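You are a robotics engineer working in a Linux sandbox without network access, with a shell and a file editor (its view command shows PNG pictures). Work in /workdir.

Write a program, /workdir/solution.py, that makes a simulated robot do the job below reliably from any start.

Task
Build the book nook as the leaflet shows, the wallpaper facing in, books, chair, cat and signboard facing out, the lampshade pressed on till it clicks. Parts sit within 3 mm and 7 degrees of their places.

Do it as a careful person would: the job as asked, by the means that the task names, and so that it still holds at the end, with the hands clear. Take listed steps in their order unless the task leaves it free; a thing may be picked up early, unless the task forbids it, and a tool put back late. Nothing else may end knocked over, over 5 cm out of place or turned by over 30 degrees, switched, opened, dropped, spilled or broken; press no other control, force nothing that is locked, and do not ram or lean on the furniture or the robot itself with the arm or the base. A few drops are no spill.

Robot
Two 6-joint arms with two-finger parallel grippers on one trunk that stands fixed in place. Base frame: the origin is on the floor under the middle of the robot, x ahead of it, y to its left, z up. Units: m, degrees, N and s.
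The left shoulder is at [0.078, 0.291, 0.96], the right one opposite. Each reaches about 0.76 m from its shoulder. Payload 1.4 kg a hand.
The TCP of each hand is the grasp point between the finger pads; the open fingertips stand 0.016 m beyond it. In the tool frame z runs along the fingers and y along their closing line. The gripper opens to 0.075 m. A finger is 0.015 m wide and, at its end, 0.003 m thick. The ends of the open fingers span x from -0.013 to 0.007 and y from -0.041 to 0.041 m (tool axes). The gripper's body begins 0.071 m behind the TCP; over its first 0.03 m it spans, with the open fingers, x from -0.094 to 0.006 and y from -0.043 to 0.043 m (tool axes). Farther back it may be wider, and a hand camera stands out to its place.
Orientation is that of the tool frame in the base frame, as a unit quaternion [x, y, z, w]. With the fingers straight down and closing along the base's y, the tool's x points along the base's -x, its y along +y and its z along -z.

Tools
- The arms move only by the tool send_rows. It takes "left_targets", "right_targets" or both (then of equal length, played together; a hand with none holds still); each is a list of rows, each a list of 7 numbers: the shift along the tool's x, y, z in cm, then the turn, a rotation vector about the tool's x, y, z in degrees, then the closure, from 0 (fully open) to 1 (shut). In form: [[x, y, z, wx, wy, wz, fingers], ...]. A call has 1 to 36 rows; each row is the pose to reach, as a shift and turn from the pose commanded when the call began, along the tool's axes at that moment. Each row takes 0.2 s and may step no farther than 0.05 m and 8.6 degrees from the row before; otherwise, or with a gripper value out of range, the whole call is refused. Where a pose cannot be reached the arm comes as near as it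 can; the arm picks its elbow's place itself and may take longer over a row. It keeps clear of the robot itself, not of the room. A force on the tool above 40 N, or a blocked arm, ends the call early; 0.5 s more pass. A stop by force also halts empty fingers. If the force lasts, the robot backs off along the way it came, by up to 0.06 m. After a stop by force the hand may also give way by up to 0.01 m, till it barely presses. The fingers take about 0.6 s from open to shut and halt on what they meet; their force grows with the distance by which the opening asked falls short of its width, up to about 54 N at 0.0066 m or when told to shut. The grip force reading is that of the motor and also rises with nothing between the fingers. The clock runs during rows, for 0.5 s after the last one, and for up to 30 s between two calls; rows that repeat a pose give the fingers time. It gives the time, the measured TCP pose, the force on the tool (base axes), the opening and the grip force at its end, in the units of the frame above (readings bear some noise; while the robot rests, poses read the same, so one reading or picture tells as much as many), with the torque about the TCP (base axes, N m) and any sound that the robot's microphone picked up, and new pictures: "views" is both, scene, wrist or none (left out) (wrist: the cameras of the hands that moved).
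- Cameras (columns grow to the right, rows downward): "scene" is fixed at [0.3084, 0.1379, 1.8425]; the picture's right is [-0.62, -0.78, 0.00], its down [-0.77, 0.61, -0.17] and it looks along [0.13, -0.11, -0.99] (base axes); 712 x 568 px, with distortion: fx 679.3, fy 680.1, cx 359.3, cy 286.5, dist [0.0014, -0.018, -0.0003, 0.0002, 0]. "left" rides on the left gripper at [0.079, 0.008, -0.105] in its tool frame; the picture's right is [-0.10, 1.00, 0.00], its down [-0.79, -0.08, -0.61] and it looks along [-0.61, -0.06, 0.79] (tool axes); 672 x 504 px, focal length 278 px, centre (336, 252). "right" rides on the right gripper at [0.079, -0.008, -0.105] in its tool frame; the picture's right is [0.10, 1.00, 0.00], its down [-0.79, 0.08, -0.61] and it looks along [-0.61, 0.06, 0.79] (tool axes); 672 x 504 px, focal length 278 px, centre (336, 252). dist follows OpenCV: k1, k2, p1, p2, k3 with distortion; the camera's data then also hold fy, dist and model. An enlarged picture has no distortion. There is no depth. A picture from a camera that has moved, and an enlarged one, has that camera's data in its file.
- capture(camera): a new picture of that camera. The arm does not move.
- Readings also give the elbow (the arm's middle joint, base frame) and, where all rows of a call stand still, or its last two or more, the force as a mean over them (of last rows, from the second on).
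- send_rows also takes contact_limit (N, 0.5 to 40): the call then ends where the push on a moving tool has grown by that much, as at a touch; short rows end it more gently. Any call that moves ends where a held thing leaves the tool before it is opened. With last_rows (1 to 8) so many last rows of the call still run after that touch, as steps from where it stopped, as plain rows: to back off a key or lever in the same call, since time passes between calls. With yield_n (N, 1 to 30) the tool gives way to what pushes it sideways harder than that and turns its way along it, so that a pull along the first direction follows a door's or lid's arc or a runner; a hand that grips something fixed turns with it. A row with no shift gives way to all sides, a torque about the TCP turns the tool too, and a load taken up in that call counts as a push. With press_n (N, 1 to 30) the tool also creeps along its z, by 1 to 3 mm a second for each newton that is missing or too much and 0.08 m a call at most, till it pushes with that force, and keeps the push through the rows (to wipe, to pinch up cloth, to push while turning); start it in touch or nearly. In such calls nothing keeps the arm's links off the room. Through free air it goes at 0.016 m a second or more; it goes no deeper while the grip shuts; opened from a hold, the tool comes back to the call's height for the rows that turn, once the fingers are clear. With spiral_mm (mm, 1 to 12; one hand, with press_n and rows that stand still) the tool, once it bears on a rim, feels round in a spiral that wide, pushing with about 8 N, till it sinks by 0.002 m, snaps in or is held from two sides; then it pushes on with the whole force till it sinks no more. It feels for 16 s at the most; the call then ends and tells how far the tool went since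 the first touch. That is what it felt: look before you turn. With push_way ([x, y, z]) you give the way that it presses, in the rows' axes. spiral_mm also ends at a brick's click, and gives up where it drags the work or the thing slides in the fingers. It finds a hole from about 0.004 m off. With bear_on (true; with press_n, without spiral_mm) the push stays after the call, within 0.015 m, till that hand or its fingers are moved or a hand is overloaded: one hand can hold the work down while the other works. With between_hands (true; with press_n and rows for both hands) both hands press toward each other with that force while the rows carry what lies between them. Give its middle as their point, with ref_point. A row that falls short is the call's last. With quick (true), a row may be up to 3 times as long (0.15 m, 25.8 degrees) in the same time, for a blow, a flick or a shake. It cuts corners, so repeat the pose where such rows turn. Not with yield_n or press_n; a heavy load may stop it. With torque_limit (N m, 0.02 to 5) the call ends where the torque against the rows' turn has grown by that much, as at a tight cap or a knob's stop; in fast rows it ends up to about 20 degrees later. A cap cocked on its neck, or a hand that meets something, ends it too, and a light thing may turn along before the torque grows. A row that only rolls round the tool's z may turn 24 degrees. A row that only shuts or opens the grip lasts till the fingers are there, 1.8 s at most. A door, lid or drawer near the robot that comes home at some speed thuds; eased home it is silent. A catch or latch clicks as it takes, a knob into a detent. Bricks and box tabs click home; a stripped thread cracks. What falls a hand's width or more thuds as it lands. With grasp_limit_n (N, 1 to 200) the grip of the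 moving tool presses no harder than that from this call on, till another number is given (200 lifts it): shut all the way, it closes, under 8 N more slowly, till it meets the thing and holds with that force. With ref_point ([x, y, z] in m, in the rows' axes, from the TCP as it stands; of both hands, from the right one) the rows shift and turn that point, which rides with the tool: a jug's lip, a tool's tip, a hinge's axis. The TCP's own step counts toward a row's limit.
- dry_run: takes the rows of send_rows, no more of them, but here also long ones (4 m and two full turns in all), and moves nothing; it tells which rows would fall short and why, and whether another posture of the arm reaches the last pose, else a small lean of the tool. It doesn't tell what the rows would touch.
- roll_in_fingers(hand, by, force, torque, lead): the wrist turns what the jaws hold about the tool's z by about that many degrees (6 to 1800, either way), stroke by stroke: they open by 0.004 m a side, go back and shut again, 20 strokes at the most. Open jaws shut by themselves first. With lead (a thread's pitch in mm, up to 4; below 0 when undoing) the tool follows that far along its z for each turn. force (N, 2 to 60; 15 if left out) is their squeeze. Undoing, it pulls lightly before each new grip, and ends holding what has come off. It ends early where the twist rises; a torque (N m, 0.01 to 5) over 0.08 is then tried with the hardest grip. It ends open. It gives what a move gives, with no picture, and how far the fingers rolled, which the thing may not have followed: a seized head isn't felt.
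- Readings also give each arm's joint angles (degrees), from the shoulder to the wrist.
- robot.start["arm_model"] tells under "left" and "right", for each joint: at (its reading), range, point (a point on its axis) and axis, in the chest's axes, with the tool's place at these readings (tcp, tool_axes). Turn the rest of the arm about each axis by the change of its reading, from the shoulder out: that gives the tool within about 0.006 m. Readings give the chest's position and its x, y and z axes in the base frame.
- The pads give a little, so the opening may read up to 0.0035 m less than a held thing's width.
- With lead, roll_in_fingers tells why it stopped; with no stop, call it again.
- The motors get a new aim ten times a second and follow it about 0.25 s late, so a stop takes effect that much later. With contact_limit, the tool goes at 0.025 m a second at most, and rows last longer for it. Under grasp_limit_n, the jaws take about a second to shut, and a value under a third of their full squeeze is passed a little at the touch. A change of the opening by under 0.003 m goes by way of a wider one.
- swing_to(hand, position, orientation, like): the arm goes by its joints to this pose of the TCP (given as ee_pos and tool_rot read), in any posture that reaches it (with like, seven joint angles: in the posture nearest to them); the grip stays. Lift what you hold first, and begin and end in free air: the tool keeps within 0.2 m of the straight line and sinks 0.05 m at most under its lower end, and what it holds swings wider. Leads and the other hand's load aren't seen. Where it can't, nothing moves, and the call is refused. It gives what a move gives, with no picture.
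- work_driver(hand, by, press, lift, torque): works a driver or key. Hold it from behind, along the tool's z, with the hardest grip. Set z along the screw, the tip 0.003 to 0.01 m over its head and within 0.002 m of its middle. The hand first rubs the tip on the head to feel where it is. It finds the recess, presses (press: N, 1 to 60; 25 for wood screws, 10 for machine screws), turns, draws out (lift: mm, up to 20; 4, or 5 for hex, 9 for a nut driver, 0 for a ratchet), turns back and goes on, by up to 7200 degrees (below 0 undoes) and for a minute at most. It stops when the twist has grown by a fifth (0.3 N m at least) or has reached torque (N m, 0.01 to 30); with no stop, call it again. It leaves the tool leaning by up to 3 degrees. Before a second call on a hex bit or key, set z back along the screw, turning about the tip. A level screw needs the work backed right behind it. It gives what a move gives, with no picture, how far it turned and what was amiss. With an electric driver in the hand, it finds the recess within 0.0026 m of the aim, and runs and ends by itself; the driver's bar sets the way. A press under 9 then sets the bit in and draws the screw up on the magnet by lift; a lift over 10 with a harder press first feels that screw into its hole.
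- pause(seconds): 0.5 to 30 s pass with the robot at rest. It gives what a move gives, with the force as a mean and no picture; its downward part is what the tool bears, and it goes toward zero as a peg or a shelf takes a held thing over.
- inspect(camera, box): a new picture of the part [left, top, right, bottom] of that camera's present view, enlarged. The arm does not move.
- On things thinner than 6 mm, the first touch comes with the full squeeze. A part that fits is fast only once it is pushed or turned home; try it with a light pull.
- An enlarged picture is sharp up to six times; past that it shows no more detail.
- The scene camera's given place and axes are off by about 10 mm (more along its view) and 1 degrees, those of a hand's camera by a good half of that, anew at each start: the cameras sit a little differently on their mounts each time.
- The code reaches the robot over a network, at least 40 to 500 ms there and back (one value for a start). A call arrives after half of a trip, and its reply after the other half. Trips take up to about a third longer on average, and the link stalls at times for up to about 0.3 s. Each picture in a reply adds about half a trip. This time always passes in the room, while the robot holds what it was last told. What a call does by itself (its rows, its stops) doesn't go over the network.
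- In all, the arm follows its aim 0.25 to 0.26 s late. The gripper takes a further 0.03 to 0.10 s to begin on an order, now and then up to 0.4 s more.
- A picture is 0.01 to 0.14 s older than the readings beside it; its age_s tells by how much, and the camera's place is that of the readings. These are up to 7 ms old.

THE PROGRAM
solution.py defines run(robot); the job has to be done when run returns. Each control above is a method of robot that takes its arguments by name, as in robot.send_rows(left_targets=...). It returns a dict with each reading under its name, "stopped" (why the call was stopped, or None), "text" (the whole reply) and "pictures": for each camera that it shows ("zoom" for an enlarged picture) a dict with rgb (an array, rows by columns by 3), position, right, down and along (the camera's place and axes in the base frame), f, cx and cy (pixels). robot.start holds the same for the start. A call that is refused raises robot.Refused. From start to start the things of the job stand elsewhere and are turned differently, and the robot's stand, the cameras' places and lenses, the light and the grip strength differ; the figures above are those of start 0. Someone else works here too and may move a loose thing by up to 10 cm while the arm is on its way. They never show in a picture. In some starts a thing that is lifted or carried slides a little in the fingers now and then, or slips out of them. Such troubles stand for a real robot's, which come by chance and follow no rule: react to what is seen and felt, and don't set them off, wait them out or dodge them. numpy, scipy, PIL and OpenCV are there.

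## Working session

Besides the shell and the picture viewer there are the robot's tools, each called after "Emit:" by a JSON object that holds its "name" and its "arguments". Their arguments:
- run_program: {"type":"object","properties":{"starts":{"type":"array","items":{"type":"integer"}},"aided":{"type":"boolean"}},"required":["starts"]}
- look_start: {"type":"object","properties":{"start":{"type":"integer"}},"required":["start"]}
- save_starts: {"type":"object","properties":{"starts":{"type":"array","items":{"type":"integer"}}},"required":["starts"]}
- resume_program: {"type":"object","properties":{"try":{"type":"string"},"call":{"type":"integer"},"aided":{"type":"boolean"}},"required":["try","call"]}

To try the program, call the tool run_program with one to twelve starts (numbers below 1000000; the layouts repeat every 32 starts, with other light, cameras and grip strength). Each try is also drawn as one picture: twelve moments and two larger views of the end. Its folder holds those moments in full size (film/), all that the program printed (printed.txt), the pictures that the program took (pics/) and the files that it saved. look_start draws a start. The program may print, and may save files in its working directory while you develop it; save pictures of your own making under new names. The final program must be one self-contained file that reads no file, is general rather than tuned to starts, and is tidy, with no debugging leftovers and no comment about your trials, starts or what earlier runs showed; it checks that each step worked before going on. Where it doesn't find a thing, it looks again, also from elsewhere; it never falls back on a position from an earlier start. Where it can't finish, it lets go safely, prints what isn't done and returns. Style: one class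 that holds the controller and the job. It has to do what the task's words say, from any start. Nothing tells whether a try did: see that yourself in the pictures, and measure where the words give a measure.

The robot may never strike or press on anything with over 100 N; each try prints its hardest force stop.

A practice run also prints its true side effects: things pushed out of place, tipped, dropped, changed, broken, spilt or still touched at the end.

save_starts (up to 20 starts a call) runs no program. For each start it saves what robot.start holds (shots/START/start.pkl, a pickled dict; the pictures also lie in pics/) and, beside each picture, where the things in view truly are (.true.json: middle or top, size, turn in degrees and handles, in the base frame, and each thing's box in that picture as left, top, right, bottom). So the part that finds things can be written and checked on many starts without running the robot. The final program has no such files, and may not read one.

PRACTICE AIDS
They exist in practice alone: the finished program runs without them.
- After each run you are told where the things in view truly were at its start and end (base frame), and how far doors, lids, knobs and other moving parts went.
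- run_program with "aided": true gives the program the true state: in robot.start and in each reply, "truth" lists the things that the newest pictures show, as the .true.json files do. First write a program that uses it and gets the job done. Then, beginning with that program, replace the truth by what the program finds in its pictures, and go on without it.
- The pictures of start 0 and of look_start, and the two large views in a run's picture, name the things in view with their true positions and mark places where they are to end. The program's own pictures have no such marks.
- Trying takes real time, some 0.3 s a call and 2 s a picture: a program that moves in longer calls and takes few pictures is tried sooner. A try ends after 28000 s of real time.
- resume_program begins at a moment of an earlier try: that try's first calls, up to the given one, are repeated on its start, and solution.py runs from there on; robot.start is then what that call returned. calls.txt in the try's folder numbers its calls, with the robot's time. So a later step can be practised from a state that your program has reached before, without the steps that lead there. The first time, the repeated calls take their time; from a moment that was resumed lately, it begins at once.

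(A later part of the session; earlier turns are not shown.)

```bash
cd /workdir; sed -n 520,765p src/job.py
```

```text
        rack, handle, walls = self.rack, self.things["clock wall"], self.with_load(self.rack)[1:]
        homeward = first is handle
        berths, costs = self.berths(homeward, [] if self.ready else self.lane(self.floor, self.site))
        costs[1:] += [np.linalg.norm(to_vector(inv(self.home) @ berth) * (10, 10, 0, 0, 0, 1.5)) for berth in berths[1:]]
        for wall in [handle] if homeward else [wall for wall in walls if wall is not handle]:
            kind = wall.kind
            puts = kind.by_family(self.hold_costs(wall, self.site @ kind.seat, self.nook(wall, self.site), False))
            takes = kind.by_family(self.reach_table(kind, berths @ wall.relative, kind.coarse) + kind.costs / 2)
            costs += np.minimum((takes + puts[:, None]).min((0, 2)), 10 * DETOUR if wall is first else 2 * DETOUR)
        near = [part for part in self.parts[:self.parts.index(handle)] if not part.seated
                and math.dist(part.pose[:3, 3], rack.pose[:3, 3]) < 0.25]

        def total(k):
            there = [Body(one.shape, berths[k] @ inv(rack.pose) @ one.pose, one.name) for one in [rack] + walls]
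            bodies = {body.name: body for body in self.bodies() + there}
            return costs[k] + sum(min(self.hold_costs(part, bodies[part.name].pose, [
                body for body in bodies.values() if body.name != part.name]).min(), 8 * DETOUR) for part in near)

        order, tried = list(np.argsort(costs)), []
        while order and len(tried) < 7:
            tried.append(order[0])
            order = [k for k in order if math.dist(berths[k][:3, 3], berths[tried[-1]][:3, 3]) > 45 * MM]
        return berths[min(tried, key=total)]

    def spots(self, part):
        """Free places on the table for a part, with a cost for those that are far, tight or before a far part."""
        kind, yaws = part.kind, np.arange(0, 360 / part.kind.symmetry, 30) if part.kind.symmetry else [0]
        spots = np.array([upright(x, y, TABLE_Z - kind.shape.low[2], yaw * RAD) for x in np.arange(0.28, 0.64, 0.03)
                          for y in np.arange(-0.5, 0.72, 0.03) for yaw in yaws])
        spots = spots[inside(self.mat, corners_at(spots, kind.shape)).min(1) > 12 * MM]
        kept_free = self.lane(self.floor, self.site) + self.lane(self.rack, self.home)
        free = Room(self.bodies([part]) + kept_free).clearance(spots, kind.cloud * (1, 1, 0))
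        spots, free = spots[free > 17 * MM], free[free > 17 * MM]
        costs = 2 * np.linalg.norm(spots[:, :3, 3] - part.pose[:3, 3], axis=1) + 40 * (MARGINS[-1] - free)
        for one, arm in itertools.product(self.parts, self.arms):
            if one is not part and not one.parent and one.known and 0.56 < math.dist(one.pose[:2, 3], arm.base[:2]) < 0.72:
                out = unit(one.pose[:2, 3] - arm.base[:2])
                along, across = ((one.pose[:2, 3] - spots[:, :2, 3]) @ np.c_[out, out[::-1] * (1, -1)]).T
                costs += 3 * ((along > 0) & (along < 0.19) & (np.abs(across) < 0.06 + kind.shape.high[0]))
        return spots, costs

    def choose_spot(self, part):
        """The cost and the pose of a spot to which a part can be taken now, and from there to its seat later."""
        kind, (spots, extra) = part.kind, self.spots(part)
        now, later = self.bodies([part]), self.outlook(part, self.site)
        takes = kind.by_family(self.hold_costs(part, part.pose, now))
        puts = kind.by_family(self.hold_costs(part, self.site @ kind.seat, later, False))

        def total(first, second):
            return (takes[:, None] + first).min((0, 2)) + (puts[:, None] + second).min((0, 2))

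        table = kind.by_family(self.reach_table(kind, spots, kind.coarse))
        rough, best = total(table, table) + extra, (np.inf, None)
        for k in np.argsort(rough)[:40]:
            if rough[k] + 1 < best[0]:
                first, second = (kind.by_family(self.hold_costs(part, spots[k], others, False))[:, None] for others in (now, later))
                best = min(best, (total(first, second)[0] + extra[k], spots[k]), key=lambda entry: entry[0])
        return best

    def easiest(self, arm, places, extra=0.0):
        """The number of the place at which the held part, as it lies in the hand, is easiest to put."""
        tools = places @ inv(arm.load.relative)
        costs = reach_costs(arm, places, inv(arm.load.relative)) + extra
        some = np.argsort(costs)[:60]
        gaps = np.full(len(some), round(arm.gap + 2 * SLACK - MM, 3))
        return some[np.argmin(costs[some] + np.minimum(room_costs(arm, tools[some], gaps, self.bodies([arm.load]))[0], 20))]

    # ------------------------------------------------------------ moving

    def hand_cloud(self, arm, gap):
        cloud = [finger_cloud(round(gap, 3)), palm_cloud(round(gap, 3))]
        if arm.load:
            cloud.append(apply(arm.load.relative, arm.load.kind.cloud))
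        return np.concatenate(cloud)

    def push(self, arm, thing, stations, point=(0, 0, 0), step=0.003):
        """Takes a held thing through poses, pressing down on each with a force at a point of the thing."""
        self.press(arm, [(at @ inv(thing.relative), force) for at, force in stations], apply(thing.relative, point), step)

    def travel(self, arm, target, gap=None):
        """Takes the hand and its load to a pose in free air; the other arm makes room, unless it holds something."""
        self.park(*[other for other in self.free_arms() if other is not arm])
        self.move(arm, state_of(target, arm), gap)

    def way(self, arm, goal, gap):
        cloud = self.hand_cloud(arm, max(gap or 0, arm.gap))
        return find_way(arm, Room(self.obstacles(arm), TABLE_Z), cloud, state_of(arm.pose, arm), goal)

    def move(self, arm, goal, gap=None):
        if arm.adrift:
            self.swing(arm, arm.forward(arm.angles + arm.lag))
        way = self.way(arm, goal, gap)
        if way is None:
            raise Trouble(f"there is no free way for the {arm.side} hand")
        self.follow(arm, way, None if gap is None else 1 - gap / OPEN)

    def park(self, *arms):
        for arm in arms:
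            if not arm.parked:
                self.move(arm, arm.rest)

    # ------------------------------------------------------------ handling

    def glance(self, arm, thing, *wider):
        """Finds a thing anew from close by, and first the rack or floor plate on which it stands."""
        view = self.picture(arm, self.outline(arm, thing), 90 if thing.parent else 40)
        if thing.parent:
            self.see(arm, view, thing.parent, *wider)
        return self.see(arm, view, thing, *([PLAY] if thing.parent else wider))

    def sight(self, arm, thing):
        if not self.glance(arm, thing, spread(5, 0, 0, 4 * bool((thing.parent or thing).kind.symmetry))):
            raise Trouble(f"the {thing.name} is not where it was", thing.parent or thing)

    def see_held(self, arm, view, part):
        """Finds a part in the fingers, where it may have slid. Of a wall, which shows edge-on, only the give can be told."""
        turning = bool(part.kind.symmetry)
        if part.name.endswith("wall"):
            part.loosen(part.in_grip(0.05, 0.15, 0.05, 0.25, 0.08, 0.25))
            return self.see(arm, view, part, part.in_grip(0.1, 0.6, 0.1, 1.2, 0.1, 1.2))
        part.loosen(spread(0.1, 0.1, 0.2, 0.1 * turning))
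        return self.see(arm, view, part, spread(2.5, 2.5, 6, 3 * turning))

    def look(self, arm, part):
        """Finds the part in the hand, the board under it and what it is to stand on, all in one view."""
        view = self.picture(arm, self.outline(arm, part), 90)
        board = self.things[RACKED[part.name][0]] if self.leaving else self.floor
        if not self.see(arm, view, board, spread(4, 0, 0, 2), spread(20, 0, 0, 6)):
            raise Trouble(f"the {board.name} is not where it was", board)
        for name in part.kind.on:
            self.see(arm, view, self.things[name], PLAY)
        return self.see_held(arm, view, part)

    def watch(self, part):
        """Has the other hand find out from before or behind how a part lies in the fingers."""
        other = self.face(part)
        if other:
            view = self.picture(other, self.outline(other, part, self.floor), 25)
            self.see(other, view, self.floor, spread(4, 0, 0, 2))
            part.loosen(part.in_grip(1.5, 0.2, 1.5, 0.3, 2, 0.3))
            self.see(other, view, part, part.in_grip(6, 0.5, 6, 1, 12, 1), enough=0.5)
            self.park(other)

    def rise(self, tool, thing):
        """How far the hand must go up from a pose in which it holds a thing for the fingers to clear it."""
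        return max(apply(thing.pose, thing.shape.corners)[:, 2].max() - apply(tool, FINGER_END)[:, 2].min(), 0) + 13 * MM

    def take(self, arm, thing, k):
        """Grips a thing with one of its holds."""
        kind, grip, hold, side = thing.kind, thing.kind.grips[k], thing.kind.holds[k], self.arms.index(arm)
        planned, narrow = thing.pose @ hold, min(kind.spans[k] + 2 * SLACK, OPEN)
        free = room_costs(arm, planned[None], np.array([narrow]), self.bodies([thing]))[1][0]
        thing.mishaps[side, k] += 1
        self.travel(arm, shift(z=self.rise(planned, thing)) @ planned, min(narrow + np.clip(free - 4 * MM, 0, 8 * MM), OPEN))
        self.sight(arm, thing)
        if math.dist(planned[:3, 3], (thing.pose @ hold)[:3, 3]) > 8 * MM:
            raise Trouble(f"the {thing.name} has moved")
        self.go(arm, thing.pose @ hold)
        self.glance(arm, thing)
        if math.dist(arm.pose[:3, 3], (thing.pose @ hold)[:3, 3]) > 2 * MM:
            self.go(arm, thing.pose @ hold)
        if thing is self.floor:
            self.press(arm, [(thing.pose @ hold, 2)], TIP, 0.003)
        self.set_gap(arm, 0)
        if not max(grip.width - 5 * MM, 1.5 * MM) < arm.gap < max(grip.width, kind.spans[k]) + 4 * MM:
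            self.set_gap(arm, narrow)
            self.go(arm, shift(z=self.rise(arm.pose, thing)) @ arm.pose)
            raise Trouble(f"the fingers missed the {thing.name}")
        arm.load, arm.held_gap, arm.snapped, thing.seated, thing.mishaps[:] = thing, min(arm.gap, grip.width), False, False, 0
        thing.hand_over(arm)
        self.square_up(arm, thing, grip)

    def square_up(self, arm, thing, grip):
        """Allows for the fingers having centred and turned a thing. A skewed hand may have turned it only partly."""
        axis = np.cross(thing.relative[:3, :3] @ turn(2, grip.heading * RAD)[:3, 1], (0, 1, 0))
        point, before = apply(thing.relative, grip.point), thing.local
        thing.loosen(thing.in_grip(0.4 + abs(grip.skew) / 12, 0.8, 0.4, 0.9, 0.5 if thing.name in RACKED else 1.1,
                                   0.9 + abs(grip.skew) / 17))
        options = [shift(point[0], 0, point[2]) @ from_vector(np.r_[0, 0, 0, share * math.asin(np.linalg.norm(axis)) * unit(axis)])
                   @ shift(*-point) @ before for share in np.linspace(1, 0, 1 + abs(grip.skew) // 6)]
        view, supports = self.picture(arm, self.outline(arm, thing), 60) if grip.skew else None, []
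        for thing.local in options:
            supports.append(view and self.fit(arm, view, thing).support)
        thing.local = options[np.argmax(supports)]

    def lift(self, arm, part):
        self.go(arm, shift(z=24 * MM) @ arm.pose)
        self.see_held(arm, self.picture(arm, self.outline(arm, part), 20), part)

    def let_go(self, arm, parent):
        """Opens the hand without a jolt and takes it up and clear."""
        thing, arm.load = arm.load, None
        thing.hand_over(parent)
        self.set_gap(arm, arm.gap + 2 * SLACK)
        self.go(arm, shift(z=self.rise(arm.pose, thing)) @ arm.pose)

    def set_down(self, arm, spots, costs):
        """Stands the held part on the table, at the best of these spots."""
        part = arm.load
        spots = (spots[:, None] @ part.kind.turns).reshape(-1, 4, 4)
        spot = spots[self.easiest(arm, spots, np.repeat(costs, len(part.kind.turns)))]
        self.travel(arm, shift(z=20 * MM) @ spot @ inv(part.relative))
        self.see_held(arm, self.picture(arm, self.outline(arm, part), 20), part)
        self.push(arm, part, [(spot, 0), (spot, 1.5)], step=0.005)
        self.relax(arm)
        self.let_go(arm, None)
        part.settle()
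        self.sight(arm, part)

    def hindrance(self, part):
        """A loose part that had better be moved before this one is taken, if there is one."""
        near = [one for one in self.parts if one is not part and not one.parent
                and math.dist(one.pose[:3, 3], part.pose[:3, 3]) < 0.25]
        fixed = self.bodies([part] + near)
        costs = self.hold_costs(part, part.pose, fixed)
        some = np.isfinite(costs)
        extras = np.array([self.hold_costs(part, part.pose, fixed + [one.body])[some] - costs[some] for one in near])
        if extras.size:
            extras = extras[:, np.argmin(costs[some] + np.minimum(extras, 4).sum(0))]
            options = [(self.take_cost(one), k) for k, one in enumerate(near) if extras[k] > 4]
            return near[min(options)[1]] if options else None

    def bring_out(self, part, waiting=()):
        """Takes a part to a handy spot; or first one of the parts that hinder that."""
        other = self.take_cost(part) > DETOUR and self.hindrance(part)
        if other and other not in waiting:
            return self.bring_out(other, [*waiting, part])
        self.stow(part, self.choose_spot(part)[1])

    def stow(self, part, spot):
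        if spot is None:
            raise Trouble(f"the {part.name} is out of reach")
        _, arm, k = self.transfer(part, spot, skewed=True)
        self.take(arm, part, k)
        self.lift(arm, part)
        angles = np.array([0, -13, 13, -26, 26])
        self.set_down(arm, around(spot, [0], [0], angles), np.abs(angles) / 13)

    def slide(self, board, handle, goal):
        """Slides the floor plate or a rack over the table, holding it by a handle that stands on it."""
        there = goal @ inv(board.pose) @ handle.pose
        costs = self.hold_costs(handle, handle.pose, self.bodies([handle]))
        costs += [reach_costs(arm, there, handle.kind.holds) for arm in self.arms]
        side, k = np.unravel_index(np.argmin(costs), costs.shape)
        if costs[side, k] == np.inf:
            raise Trouble(f"the {board.name} is out of reach")
```

```bash
cd /workdir; cat src/room.py; cat src/arm.py
```

```text
# ---------------------------------------------------------------- free room and ways through it

MARGINS = np.array([1.5, 3, 5, 8, 12, 19, 30]) * MM
CELL, MAP_CORNER, MAP_SIZE = 1.5 * MM, np.array([0.05, -0.78]), (680, 1100)


def grid(*ranges, pitch=8.0):
    """Points on the outside of a box, given in mm."""
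    ticks = [np.linspace(a, b, int(math.ceil((b - a) / pitch)) + 1) for a, b in ranges]
    points = np.stack(np.meshgrid(*ticks), -1).reshape(-1, 3)
    return points[((points == points.min(0)) | (points == points.max(0))).any(1)] * MM


@functools.lru_cache(64)
def finger_cloud(gap):
    slices = []
    for z in np.r_[16:-10:-4, -12:-52:-7]:
        back, thick = np.interp(-z, (-16, 0, 40, 50), (-6, -18, -60, -95)), np.interp(-z, (-16, 10, 50), (3, 7.5, 24))
        slices.append(grid((back, 7), (gap / MM / 2, gap / MM / 2 + thick), (z, z), pitch=5 if z > -10 else 9))
    return np.concatenate([part * (1, side, 1) for part in slices for side in (-1, 1)])


@functools.lru_cache(64)
def palm_cloud(gap):
    wide, around = gap / MM / 2 + 28, np.arange(40) * math.pi / 20
    wrist = [np.c_[r * np.cos(around) - 44, r * np.sin(around), np.full(40, z)] * MM
             for r, z in ((30, -110), (45, -137), (80, -140), (70, -195))]
    return np.concatenate([grid((-97, 7), (-wide, wide), (-50, -50), pitch=9), grid((-97, 7), (-48, 48), (-88, -62), pitch=13),
                           grid((7, 67), (-10, 10), (-122, -108), pitch=14),
                           grid((67, 95), (-22, 22), (-122, -99), pitch=10), *wrist])


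class Room:
    """Maps of how high the things reach, each grown by one of the margins."""

    def __init__(self, bodies, ground=0.0):
        pieces = [apply(body.pose, solid.points) for body in bodies for solid in body.shape.solids]
        pieces = [(points[:, 2].max(), cv2.convexHull(np.int32(np.round((points[:, 1::-1] - MAP_CORNER[::-1]) / CELL * 8))))
                  for points in pieces if points[:, 2].max() > ground]
        self.maps = np.empty((len(MARGINS), *MAP_SIZE), np.int16)
        for heights, margin in zip(self.maps, MARGINS):
            heights[:] = round((ground + margin) * 1e4)
            for top, outline in sorted(pieces, key=lambda piece: piece[0]):
                cv2.fillConvexPoly(heights, outline, round((top + margin) * 1e4), shift=3)
                cv2.polylines(heights, [outline], True, round((top + margin) * 1e4), round(2 * margin / CELL), shift=3)

    def lift(self, poses, cloud, levels):
        """By how much each pose must rise for these points, carried by it, to keep the margin of this number."""
        result, levels = np.zeros(len(poses)), np.broadcast_to(levels, len(poses)).astype(np.int32)
        for first in range(0, len(poses), 60):
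            some = slice(first, first + 60)
            rows = np.float32(poses[some, :3].transpose(1, 0, 2))
            x, y, z = rows.reshape(-1, 4).dot(np.float32(np.c_[cloud, np.ones(len(cloud))].T)).reshape(3, -1, len(cloud))
            i, j = (np.clip((v - corner) / CELL + 0.5, 0, size - 1).astype(np.int32)
                    for v, corner, size in zip((x, y), MAP_CORNER.tolist(), MAP_SIZE))
            tops = self.maps.ravel()[(levels[some, None] * MAP_SIZE[0] + i) * MAP_SIZE[1] + j]
            result[some] = (tops * np.float32(1e-4) - z).max(1)
        return result

    def clearance(self, poses, cloud):
        """For each pose, the widest margin by which these points keep clear."""
        kept = np.zeros(len(poses), int)
        for step in (4, 2, 1):
            kept += step * (self.lift(poses, cloud, kept + step - 1) < 0)
        return np.r_[0, MARGINS][kept]

    def in_sight(self, eyes, points, short=8 * MM):
        """Whether the lines from the eyes are free up to a little short of the points."""
        eyes, points = np.broadcast_arrays(eyes, points)
        lines = np.zeros((len(eyes), 4, 4))
        lines[:, :3, 3] = points + short * unit(eyes - points)
        lines[:, :3, 0] = eyes - lines[:, :3, 3]
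        return self.lift(lines, np.outer(np.linspace(0, 1, 50) ** 2, (1, 0, 0)), 0) < 0


def poses_of(states):
    """Tool poses from rows of x, y, z, heading and lean."""
    x, y, z, heading, lean = np.moveaxis(np.asarray(states, float), -1, 0)
    ch, sh, cl, sl, none = np.cos(heading), np.sin(heading), np.cos(lean), np.sin(lean), 0 * x
    rows = [(-ch * cl, -sh, ch * sl, x), (-sh * cl, ch, sh * sl, y), (-sl, none, -cl, z), (none, none, none, none + 1)]
    return np.stack([np.stack(row, -1) for row in rows], -2)


def state_of(T, arm):
    """The reverse, with the heading counted the way that this arm's wrist can turn."""
    azimuth = math.atan2(*(T[1::-1, 3] - arm.base[1::-1]))
    return np.r_[T[:3, 3], azimuth + wrap(math.atan2(-T[0, 1], T[1, 1]) - azimuth), math.atan2(-T[2, 0], -T[2, 2])]


LEVEL_SCALE = np.array([1, 1, 0, 0.12, 0.2])


def arch(along, heights):
    """The lowest bow that stays above these heights."""
    points = np.r_[np.c_[along, heights], [(along[0], -1), (along[-1], -1)]]
    top = np.sort([k for k in ConvexHull(points).vertices if k < len(along)])
    return np.interp(along, along[top], heights[top])


def find_way(arm, room, cloud, start, goal):
    """States of the tool, one for each row, on a way that keeps well clear of all things; None if there is none."""
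    ends, random = np.array([start, goal]), np.random.default_rng(0)
    own = room.clearance(poses_of(ends), cloud)
    own[own == 0] = -3 * MM
    _, own_joints, own_stretch = arm.solve(poses_of(ends))

    def length(a, b):
        return np.linalg.norm((b - a) * LEVEL_SCALE, axis=-1)

    def reachable(states):
        _, joints, stretch = arm.solve(poses_of(states))
        return (joints > min(3 * RAD, own_joints.min() - 0.5 * RAD)) & (stretch > min(4 * MM, own_stretch.min() - MM))

    def raised(states, margin):
        wanted = np.minimum(margin, (own + 0.5 * length(states[:, None], ends)).min(1))
        levels = np.searchsorted(MARGINS, wanted + 1e-6) - 1
        lifts = room.lift(poses_of(states), cloud, np.maximum(levels, 0))
        return states + np.outer(np.maximum(lifts, 0) * (levels >= 0), (0, 0, 1, 0, 0))

    def course(a, b, margin):
        states = np.linspace(a, b, int(length(a, b) / (0.7 * margin)) + 2)
        out = np.array([a, b])[:, :2] - arm.base[:2]
        radius, azimuth = (np.linspace(*pair, len(states)) for pair in (np.hypot(*out.T), np.arctan2(*out.T[::-1])))
        states[:, :2] = arm.base[:2] + radius[:, None] * np.c_[np.cos(azimuth), np.sin(azimuth)]
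        states = raised(states, margin)
        along = np.cumsum(np.r_[0, length(states[:-1], states[1:]) + 1e-6])
        states[:, 2] = arch(along, states[:, 2])
        return states if reachable(states).all() else None

    steps = [(far * math.cos(end[3] + a), far * math.sin(end[3] + a), 0, 0, 0) + end for end in ends
             for a in np.arange(8) * math.pi / 4 for far in (0.05, 0.11, 0.18)]
    between = start + random.random((150, 1)) * (goal - start)
    between[:, :2] += (arm.base[:2] - between[:, :2]) * random.uniform(-0.3, 0.55, (150, 1))
    between += random.normal(size=(150, 5)) * (0.04, 0.04, 0, 0.3, 0.25)
    for margin in MARGINS[:1:-1]:
        legs = [course(start, goal, margin)]
        if legs[0] is None:
            nodes = raised(np.r_[steps, between], margin)
            nodes = nodes[reachable(nodes)]
            nodes = nodes[np.argsort(length(start, nodes) + length(nodes, goal))]
            legs = join(nodes, ends, functools.partial(course, margin=margin), length)
        if legs:
            return paced(np.concatenate([[start], *legs, [goal]]), margin)
    return None


def join(nodes, ends, course, length):
    """Legs from one end to the other by way of one node, or else of two."""
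    firsts, lasts = [], []
    for node in nodes:
        first, last = course(ends[0], node), course(node, ends[1])
        if first is not None and last is not None:
            return [first, last]
        firsts += [] if first is None else [first]
        lasts += [] if last is None else [last]
    pairs = sorted(itertools.product(firsts, lasts),
                   key=lambda pair: sum(length(*leg) for leg in itertools.pairwise((ends[0], pair[0][-1], pair[1][0], ends[1]))))
    for first, last in pairs[:250]:
        middle = course(first[-1], last[0])
        if middle is not None:
            return [first, middle, last]
    return None


def paced(states, margin):
    """One state for each row: slow at the ends, at sharp corners and where there is little room."""
    steps = np.diff(states, axis=0) * (1, 1, 1, 0.27, 0.27)
    keep = np.linalg.norm(steps, axis=1) > 1e-5
    states, steps = states[np.r_[True, keep]], steps[keep]
    along = np.cumsum(np.r_[0, np.linalg.norm(steps, axis=1)])
    straight = np.r_[-1, (unit(steps[1:]) * unit(steps[:-1])).sum(1), -1][:len(along)]
    limits, rows = np.interp(straight, (0, 1), (5 * MM, 12 * MM + 0.8 * margin)), [0.0]
    while rows[-1] < along[-1]:
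        rows.append(rows[-1] + min(np.sqrt(limits ** 2 + 9 * MM * np.abs(along - rows[-1])).min(), 12 * MM + 0.8 * margin))
    rows = np.array(rows[1:] or [1.0]) * along[-1] / max(rows[-1], 1e-9)
    return np.stack([np.interp(rows, along, column) for column in states.T], -1)


def ramp(value, least, plenty):
    """A cost that is 0 where there is plenty, 2 at the least that will do and endless below."""
    return np.where(value < least, np.inf, 2 * (np.maximum(plenty - value, 0) / (plenty - least)) ** 2)


def reach_costs(arm, places, holds, path=LIFT):
    """How hard it is for an arm to take a thing at these places, and with these holds, through the poses of a path."""
    costs = []
    for step in path:
        q, joints, stretch = arm.solve(places @ step @ holds)
        costs.append(ramp(joints, 4 * RAD, 14 * RAD) + ramp(stretch, 3 * MM, 30 * MM)
                     + 0.3 * np.abs(q[..., 4]) + 0.15 * np.abs(q[..., 5]))
    return np.max(costs, 0)


def room_costs(arm, tools, gaps, others, *gripped):
    """How hard it is to have the hand at these poses, and by how much the fingers keep clear of the other bodies."""
    room, whole = Room(others), Room(others + list(gripped), TABLE_Z)
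    fingers, palm = np.zeros(len(tools)), np.zeros(len(tools))
    for gap in np.unique(gaps):
        fingers[gaps == gap] = room.clearance(shift(z=4 * MM) @ tools[gaps == gap], finger_cloud(gap))
        palm[gaps == gap] = whole.clearance(tools[gaps == gap], palm_cloud(gap))
    seen = room.in_sight((tools @ arm.mount)[:, :3, 3], tools[:, :3, 3])
    return 2 * ramp(fingers, 1.4 * MM, 9 * MM) + 1.5 * ramp(palm, 2.9 * MM, 14 * MM) + 2.0 * ~seen, fingers


def drag_costs(start, goals):
    """How hard it is to draw a rack to these poses by a wall in it, which gives way to a pull along its length."""
    x, y, *_, angle = np.array([to_vector(inv(start) @ goal) for goal in goals]).T
    along = np.maximum(np.abs(x), np.abs(x * np.cos(angle) + y * np.sin(angle)))
    return ramp(-along / np.linalg.norm([x, y, 0.09 * angle + 1e-9], axis=0), -0.65, -0.3)


def cheapest(costs, *additions):
    """The number of the least cost, once these functions are added, which are called only while more than 1 may be gained."""
    costs, stages = np.array(costs, float), np.zeros(len(costs), int)
    while stages[k := np.argmin(costs)] < len(additions) and costs[k] < np.inf:
        costs[k] += additions[stages[k]](k) - 1
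        stages[k] += 1
    return k


def corners_at(poses, shape):
    return np.einsum("nij,kj->nki", poses[:, :3, :3], shape.corners) + poses[:, None, :3, 3]


def around(at, xs, ys, angles):
    """Poses that are shifted and turned from this one, by millimetres and degrees."""
    return np.array([shift(x * MM, y * MM) @ at @ turn(2, angle * RAD) for x in xs for y in ys for angle in angles])


def footprint(*bodies):
    return cv2.convexHull(np.float32(np.concatenate([apply(body.pose, body.shape.corners)[:, :2] for body in bodies])))[:, 0]


def distance_between(one, two):
    """The widest gap along any side of two convex outlines; it is below 0 where they overlap."""
    gaps = []
    for a, b in ((one, two), (two, one)):
        normals = unit((np.roll(a, -1, 0) - a)[:, ::-1] * (1, -1))
        gaps.append(((b @ normals.T).min(0) - (a @ normals.T).max(0)).max())
    return max(gaps)


# ---------------------------------------------------------------- the arms

SHOULDER, UPPER, FOREARM, FOREARM_RISE, WRIST = 0.02, 0.264, 0.245, 0.06, 0.0737
HAND = np.array([0.044, 0, 0.1666])
OPEN = 0.075
STIFFNESS = np.array([80, 80, 80, 10, 10, 10])
ROW = np.array([100, 100, 100, 1 / RAD, 1 / RAD, 1 / RAD])


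def eased(count):
    """Shares of a way that begins and ends slowly."""
    shares = np.arange(1, count + 1) / count
    return shares - 0.45 * np.sin(2 * math.pi * shares) / (2 * math.pi)


def finger_shape(gap):
    """The two fingers as the hand's camera sees them, in the tool frame."""
    levels = [(16, -5.6, -0.4, 2.2), (-9.5, -27.3, 0.2, 6.9), (-42, -59.6, 2.9, 20.2)]
    rings = [np.array([(x, gap / MM / 2 + y, z) for x in (back, 6.5) for y in ys]) for z, back, *ys in levels]
    shape = Shape([Solid(np.r_[a, b] * (1, side, 1), BLACK) for side in (-1, 1) for a, b in zip(rings, rings[1:])])
    real = shape.edges[:, :2, 2].max(1) - np.minimum(shape.edges[:, :2, 2].min(1), 0) > 5 * MM
    shape.edges, shape.crease = shape.edges[real], np.zeros(real.sum(), bool)
    return shape


PALM = Shape([box((-97, 8), (-66, 66), (-88, -43), BLACK, False),
              lathe([(30, -197), (30, -88)], UNKNOWN, (-44, 0), 8, False),
              box((-125, -15), (-30, 30), (-197, -137), UNKNOWN, False)])


class Arm:
    """What is known of an arm: its kinematics, its readings, the pose it was told and the pose it is believed to have."""

    def __init__(self, start, side, belief):
        self.side, self.belief = side, belief
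        left = side == "left"
        self.signs = np.array([-1, 1, 1, 1, -1, -1.0]) if left else np.ones(6)
        self.base = np.array([0.06, 0.3 if left else -0.3, 0.96])
        ends = np.array(start["arm_model"][side]["range"]).T
        self.limits = np.sort([self.own_angles(end) for end in ends], axis=0)
        self.keys = [side + " joints", side + " slop"]
        self.eye_keys = self.keys + [side + " eye"]
        self.forget()
        self.angles = self.own_angles(start[side + "_joint angles"])
        self.slack, self.closure, self.load, self.held_gap = np.zeros(3), 0.0, None, 0.0
        self.hitch, self.adrift, self.snapped = None, False, False
        self.rest = np.array([0.045, 0.535, 1.02, 94 * RAD, 0.05]) * ((1, 1, 1, 1, 1) if left else (1, -1, 1, -1, 1))
        self.lag, self.friction = np.zeros(6), np.array([0.2, 0.55, 0.55, 0.35, 0.2, 0.2]) * RAD
        self.note(start)
        self.aim, self.lens, self.balance = self.forward(self.angles), View(start["pictures"][side]), None
        self.mount = inv(self.aim) @ self.lens.given

    def forget(self):
        """Back to what is known beforehand of the joints' offsets, sag and backlash and of the camera's mount."""
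        self.belief.reset(self.side + " joints", np.r_[np.full(6, 2 * RAD), np.full(3, 0.03), np.full(3, 0.15 * RAD),
                                                       np.full(3, 0.5 * MM)])
        self.belief.reset(self.side + " slop", np.full(6, 0.12 * RAD))
        self.belief.reset(self.side + " eye", spread(6, 6, 0.6, 0.6))

    def own_angles(self, reading):
        return (np.array(reading)[[0, 1, 3, 4, 5, 6]] - (0, 0, 0, 0, 90, 0)) * RAD * self.signs

    def forward(self, q):
        pitches = np.cumsum(q[1:4])
        s, c = np.sin(pitches), np.cos(pitches)
        out = SHOULDER + UPPER * s[0] + FOREARM * s[1] - FOREARM_RISE * c[1] + WRIST * s[2]
        up = UPPER * c[0] + FOREARM * c[1] + FOREARM_RISE * s[1] + WRIST * c[2]
        T = turn(2, q[0]) @ turn(1, pitches[2]) @ turn(0, q[4]) @ turn(2, q[5])
        T[:3, 3] = self.base + (out * math.cos(q[0]), out * math.sin(q[0]), up) + T[:3, :3] @ HAND
        return T

    def solve(self, poses):
        """Joint angles for one or many poses, and the room that is left: to the joints' ends and to full stretch."""
        R = poses[..., :3, :3]
        wrist = poses[..., :3, 3] - R @ HAND - self.base
        azimuth = np.arctan2(wrist[..., 1], wrist[..., 0])
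        c, s = np.cos(azimuth)[..., None], np.sin(azimuth)[..., None]
        out, side = c * R[..., 0, :] + s * R[..., 1, :], c * R[..., 1, :] - s * R[..., 0, :]
        pitch = np.arctan2(out[..., 2], R[..., 2, 2]) % (2 * math.pi)
        r = np.hypot(wrist[..., 0], wrist[..., 1]) - SHOULDER - WRIST * np.sin(pitch)
        h = wrist[..., 2] - WRIST * np.cos(pitch)
        lower = math.hypot(FOREARM, FOREARM_RISE)
        bend = np.arccos(np.clip((r * r + h * h - UPPER ** 2 - lower ** 2) / (2 * UPPER * lower), -1, 1))
        shoulder = np.arctan2(r, h) - np.arctan2(lower * np.sin(bend), UPPER + lower * np.cos(bend))
        elbow = bend + math.atan2(FOREARM_RISE, FOREARM)
        q = np.stack([azimuth, shoulder, elbow, pitch - shoulder - elbow, -np.arcsin(np.clip(side[..., 2], -1, 1)),
                      np.arctan2(side[..., 0], side[..., 1])], -1)
        return q, np.minimum(q - self.limits[0], self.limits[1] - q).min(-1), UPPER + lower - np.hypot(r, h)

    def error(self, q):
        """How far the links stand from the motors' readings, by the joints' offsets and their sag."""
        values = self.belief[self.side + " joints"]
        fore = q[..., 1] + q[..., 2]
        wrist = 0.1 * np.sin(fore + q[..., 3])
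        elbow = wrist + 1.6 * (FOREARM * np.sin(fore) - FOREARM_RISE * np.cos(fore))
        none = np.zeros_like(fore)
        sag = np.stack([none, elbow + 0.69 * np.sin(q[..., 1]), elbow, wrist, none, none], -1)
        return values[:6] + sag * np.r_[0, values[6:9], 0, 0]

    @property
    def pose(self):
        values = self.belief[self.side + " joints"]
        q = self.angles + self.error(self.angles) + self.belief[self.side + " slop"]
        q[[0, 4, 5]] += values[9:12] * self.slack
        T = self.forward(q)
        T[:3, 3] += values[12:]
        return T

    @property
    def camera(self):
        return self.pose @ self.mount @ from_vector(self.belief[self.side + " eye"])

    @property
    def bodies(self):
        at = self.pose
        return [Body(finger_shape(self.gap), at), Body(PALM, at)]

    @property
    def parked(self):
        return math.dist(self.pose[:3, 3], self.rest[:3]) < 0.06

    @property
    def fence(self):
        """A tall body around the whole arm and onward, seen from above."""
        out = turn(2, self.angles[0])[:3, :3]
        links = self.base + np.array([(x, y, 0) for x in (0, 0.9) for y in (-0.06, 0.06)]) @ out.T
        points = np.r_[links, apply(self.pose, np.r_[palm_cloud(0.03), finger_cloud(0.03)])][:, :2] / MM
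        outline = points[ConvexHull(points).vertices]
        return Body(Shape([Solid([(x, y, z) for x, y in outline for z in (700, 1500)], UNKNOWN, False)]), np.eye(4))

    def motor_angles(self, poses):
        """The readings at which the tool will truly have these poses, if it goes there from where it is."""
        values, slop = self.belief[self.side + " joints"], self.belief[self.side + " slop"]
        q = self.solve(shift(*-values[12:]) @ poses)[0]
        q = q - self.error(q - self.error(q))
        q -= slop * np.exp(-np.abs(q - self.angles) / (2 * RAD))
        step = (q - self.angles)[..., [0, 4, 5]] - values[9:12] * self.slack
        q[..., [0, 4, 5]] -= values[9:12] * np.clip(self.slack + step / (0.1 * RAD), -1, 1)
        return q

    def note(self, reply):
        """Takes the readings of a reply."""
        self.gap = reply[self.side + "_finger_gap"]
        self.snapped |= any(sound in reply["text"].partition("heard")[2] for sound in ("snap", "click"))
        self.locate(pose(Rotation.from_quat(reply[self.side + "_tool_rot"]).as_matrix(), reply[self.side + "_ee_pos"]))

    def locate(self, tool):
        """Takes the tool's pose as the motors read it."""
        angles = self.solve(tool)[0]
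        step, self.angles = angles - self.angles, angles
        self.slack = np.clip(self.slack + step[[0, 4, 5]] / (0.1 * RAD), -1, 1)
        kept = np.exp(-np.abs(step) / (2 * RAD) - min(0.1, np.abs(step).max() / (2 * RAD)))
        self.belief.fade(self.side + " slop", kept, 0.12 * RAD * np.sqrt(1 - kept ** 2))

    def lead(self, q, coming_from):
        """By how much the joints' aims must lead on the way to these angles, for their friction."""
        return self.lag + self.friction * np.clip((q - coming_from) / (0.12 * RAD), -1, 1)

    def bend(self, q, force, point):
        """By how much more they must lead to push with this force, at a point given in the tool's frame."""
        slope = [(apply(self.forward(q + 1e-5 * way), point) - apply(self.forward(q), point)) / 1e-5 for way in np.eye(6)]
        return np.array(slope) @ force / STIFFNESS

    def learn_lag(self, coming_from):
        """After a move through free air, the joints that went far tell how much they trail their aim."""
        way = self.angles - coming_from
        miss = (self.solve(self.aim)[0] - self.angles - self.lag - self.friction * np.sign(way))
        miss = np.where(np.abs(way) > 0.5 * RAD, np.clip(miss, -RAD, RAD), 0)
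        self.lag = np.clip(self.lag + 0.2 * miss, -0.8 * RAD, 0.8 * RAD)
        self.friction = np.clip(self.friction + 0.2 * miss * np.sign(way), 0.1 * RAD, 1.2 * RAD)

    def descent(self, tool, point):
        """A function of the height: the motion up from this pose along which no lifting joint comes to stick.

        To that end the hand pitches a little, about a point that rises straight.
        """
        out = turn(2, self.solve(tool)[0][0])[:3, 0]

        def raised(rate, height):
            return shift(*point + height * UP) @ from_vector(np.r_[0, 0, 0, rate * height * np.cross(UP, out)]) @ shift(*-point)

        rates = np.linspace(-0.2, 0.2, 17) * RAD / MM
        here, aside, *above = self.solve(np.array([np.eye(4), shift(*out * MM)] + [raised(rate, 6 * MM) for rate in rates]) @ tool)[0]
        moving = (np.abs(above - here) / (np.abs(aside - here) + 0.15 * RAD))[:, 1:4].min(1)
        return functools.partial(raised, rates[np.argmax(np.minimum(moving, 2.5) - 3 * np.abs(rates) * MM / RAD)])


class SceneCamera:
    """What is known of the fixed camera."""

    def __init__(self, start, belief):
        self.side, self.belief, self.eye_keys = "scene", belief, ["scene eye"]
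        self.lens, self.balance = View(start["pictures"]["scene"]), None
        self.forget()

    def forget(self):
        self.belief.reset("scene eye", spread(10, 16, 1, 1))

    @property
    def camera(self):
        return self.lens.given @ from_vector(self.belief["scene eye"])
```

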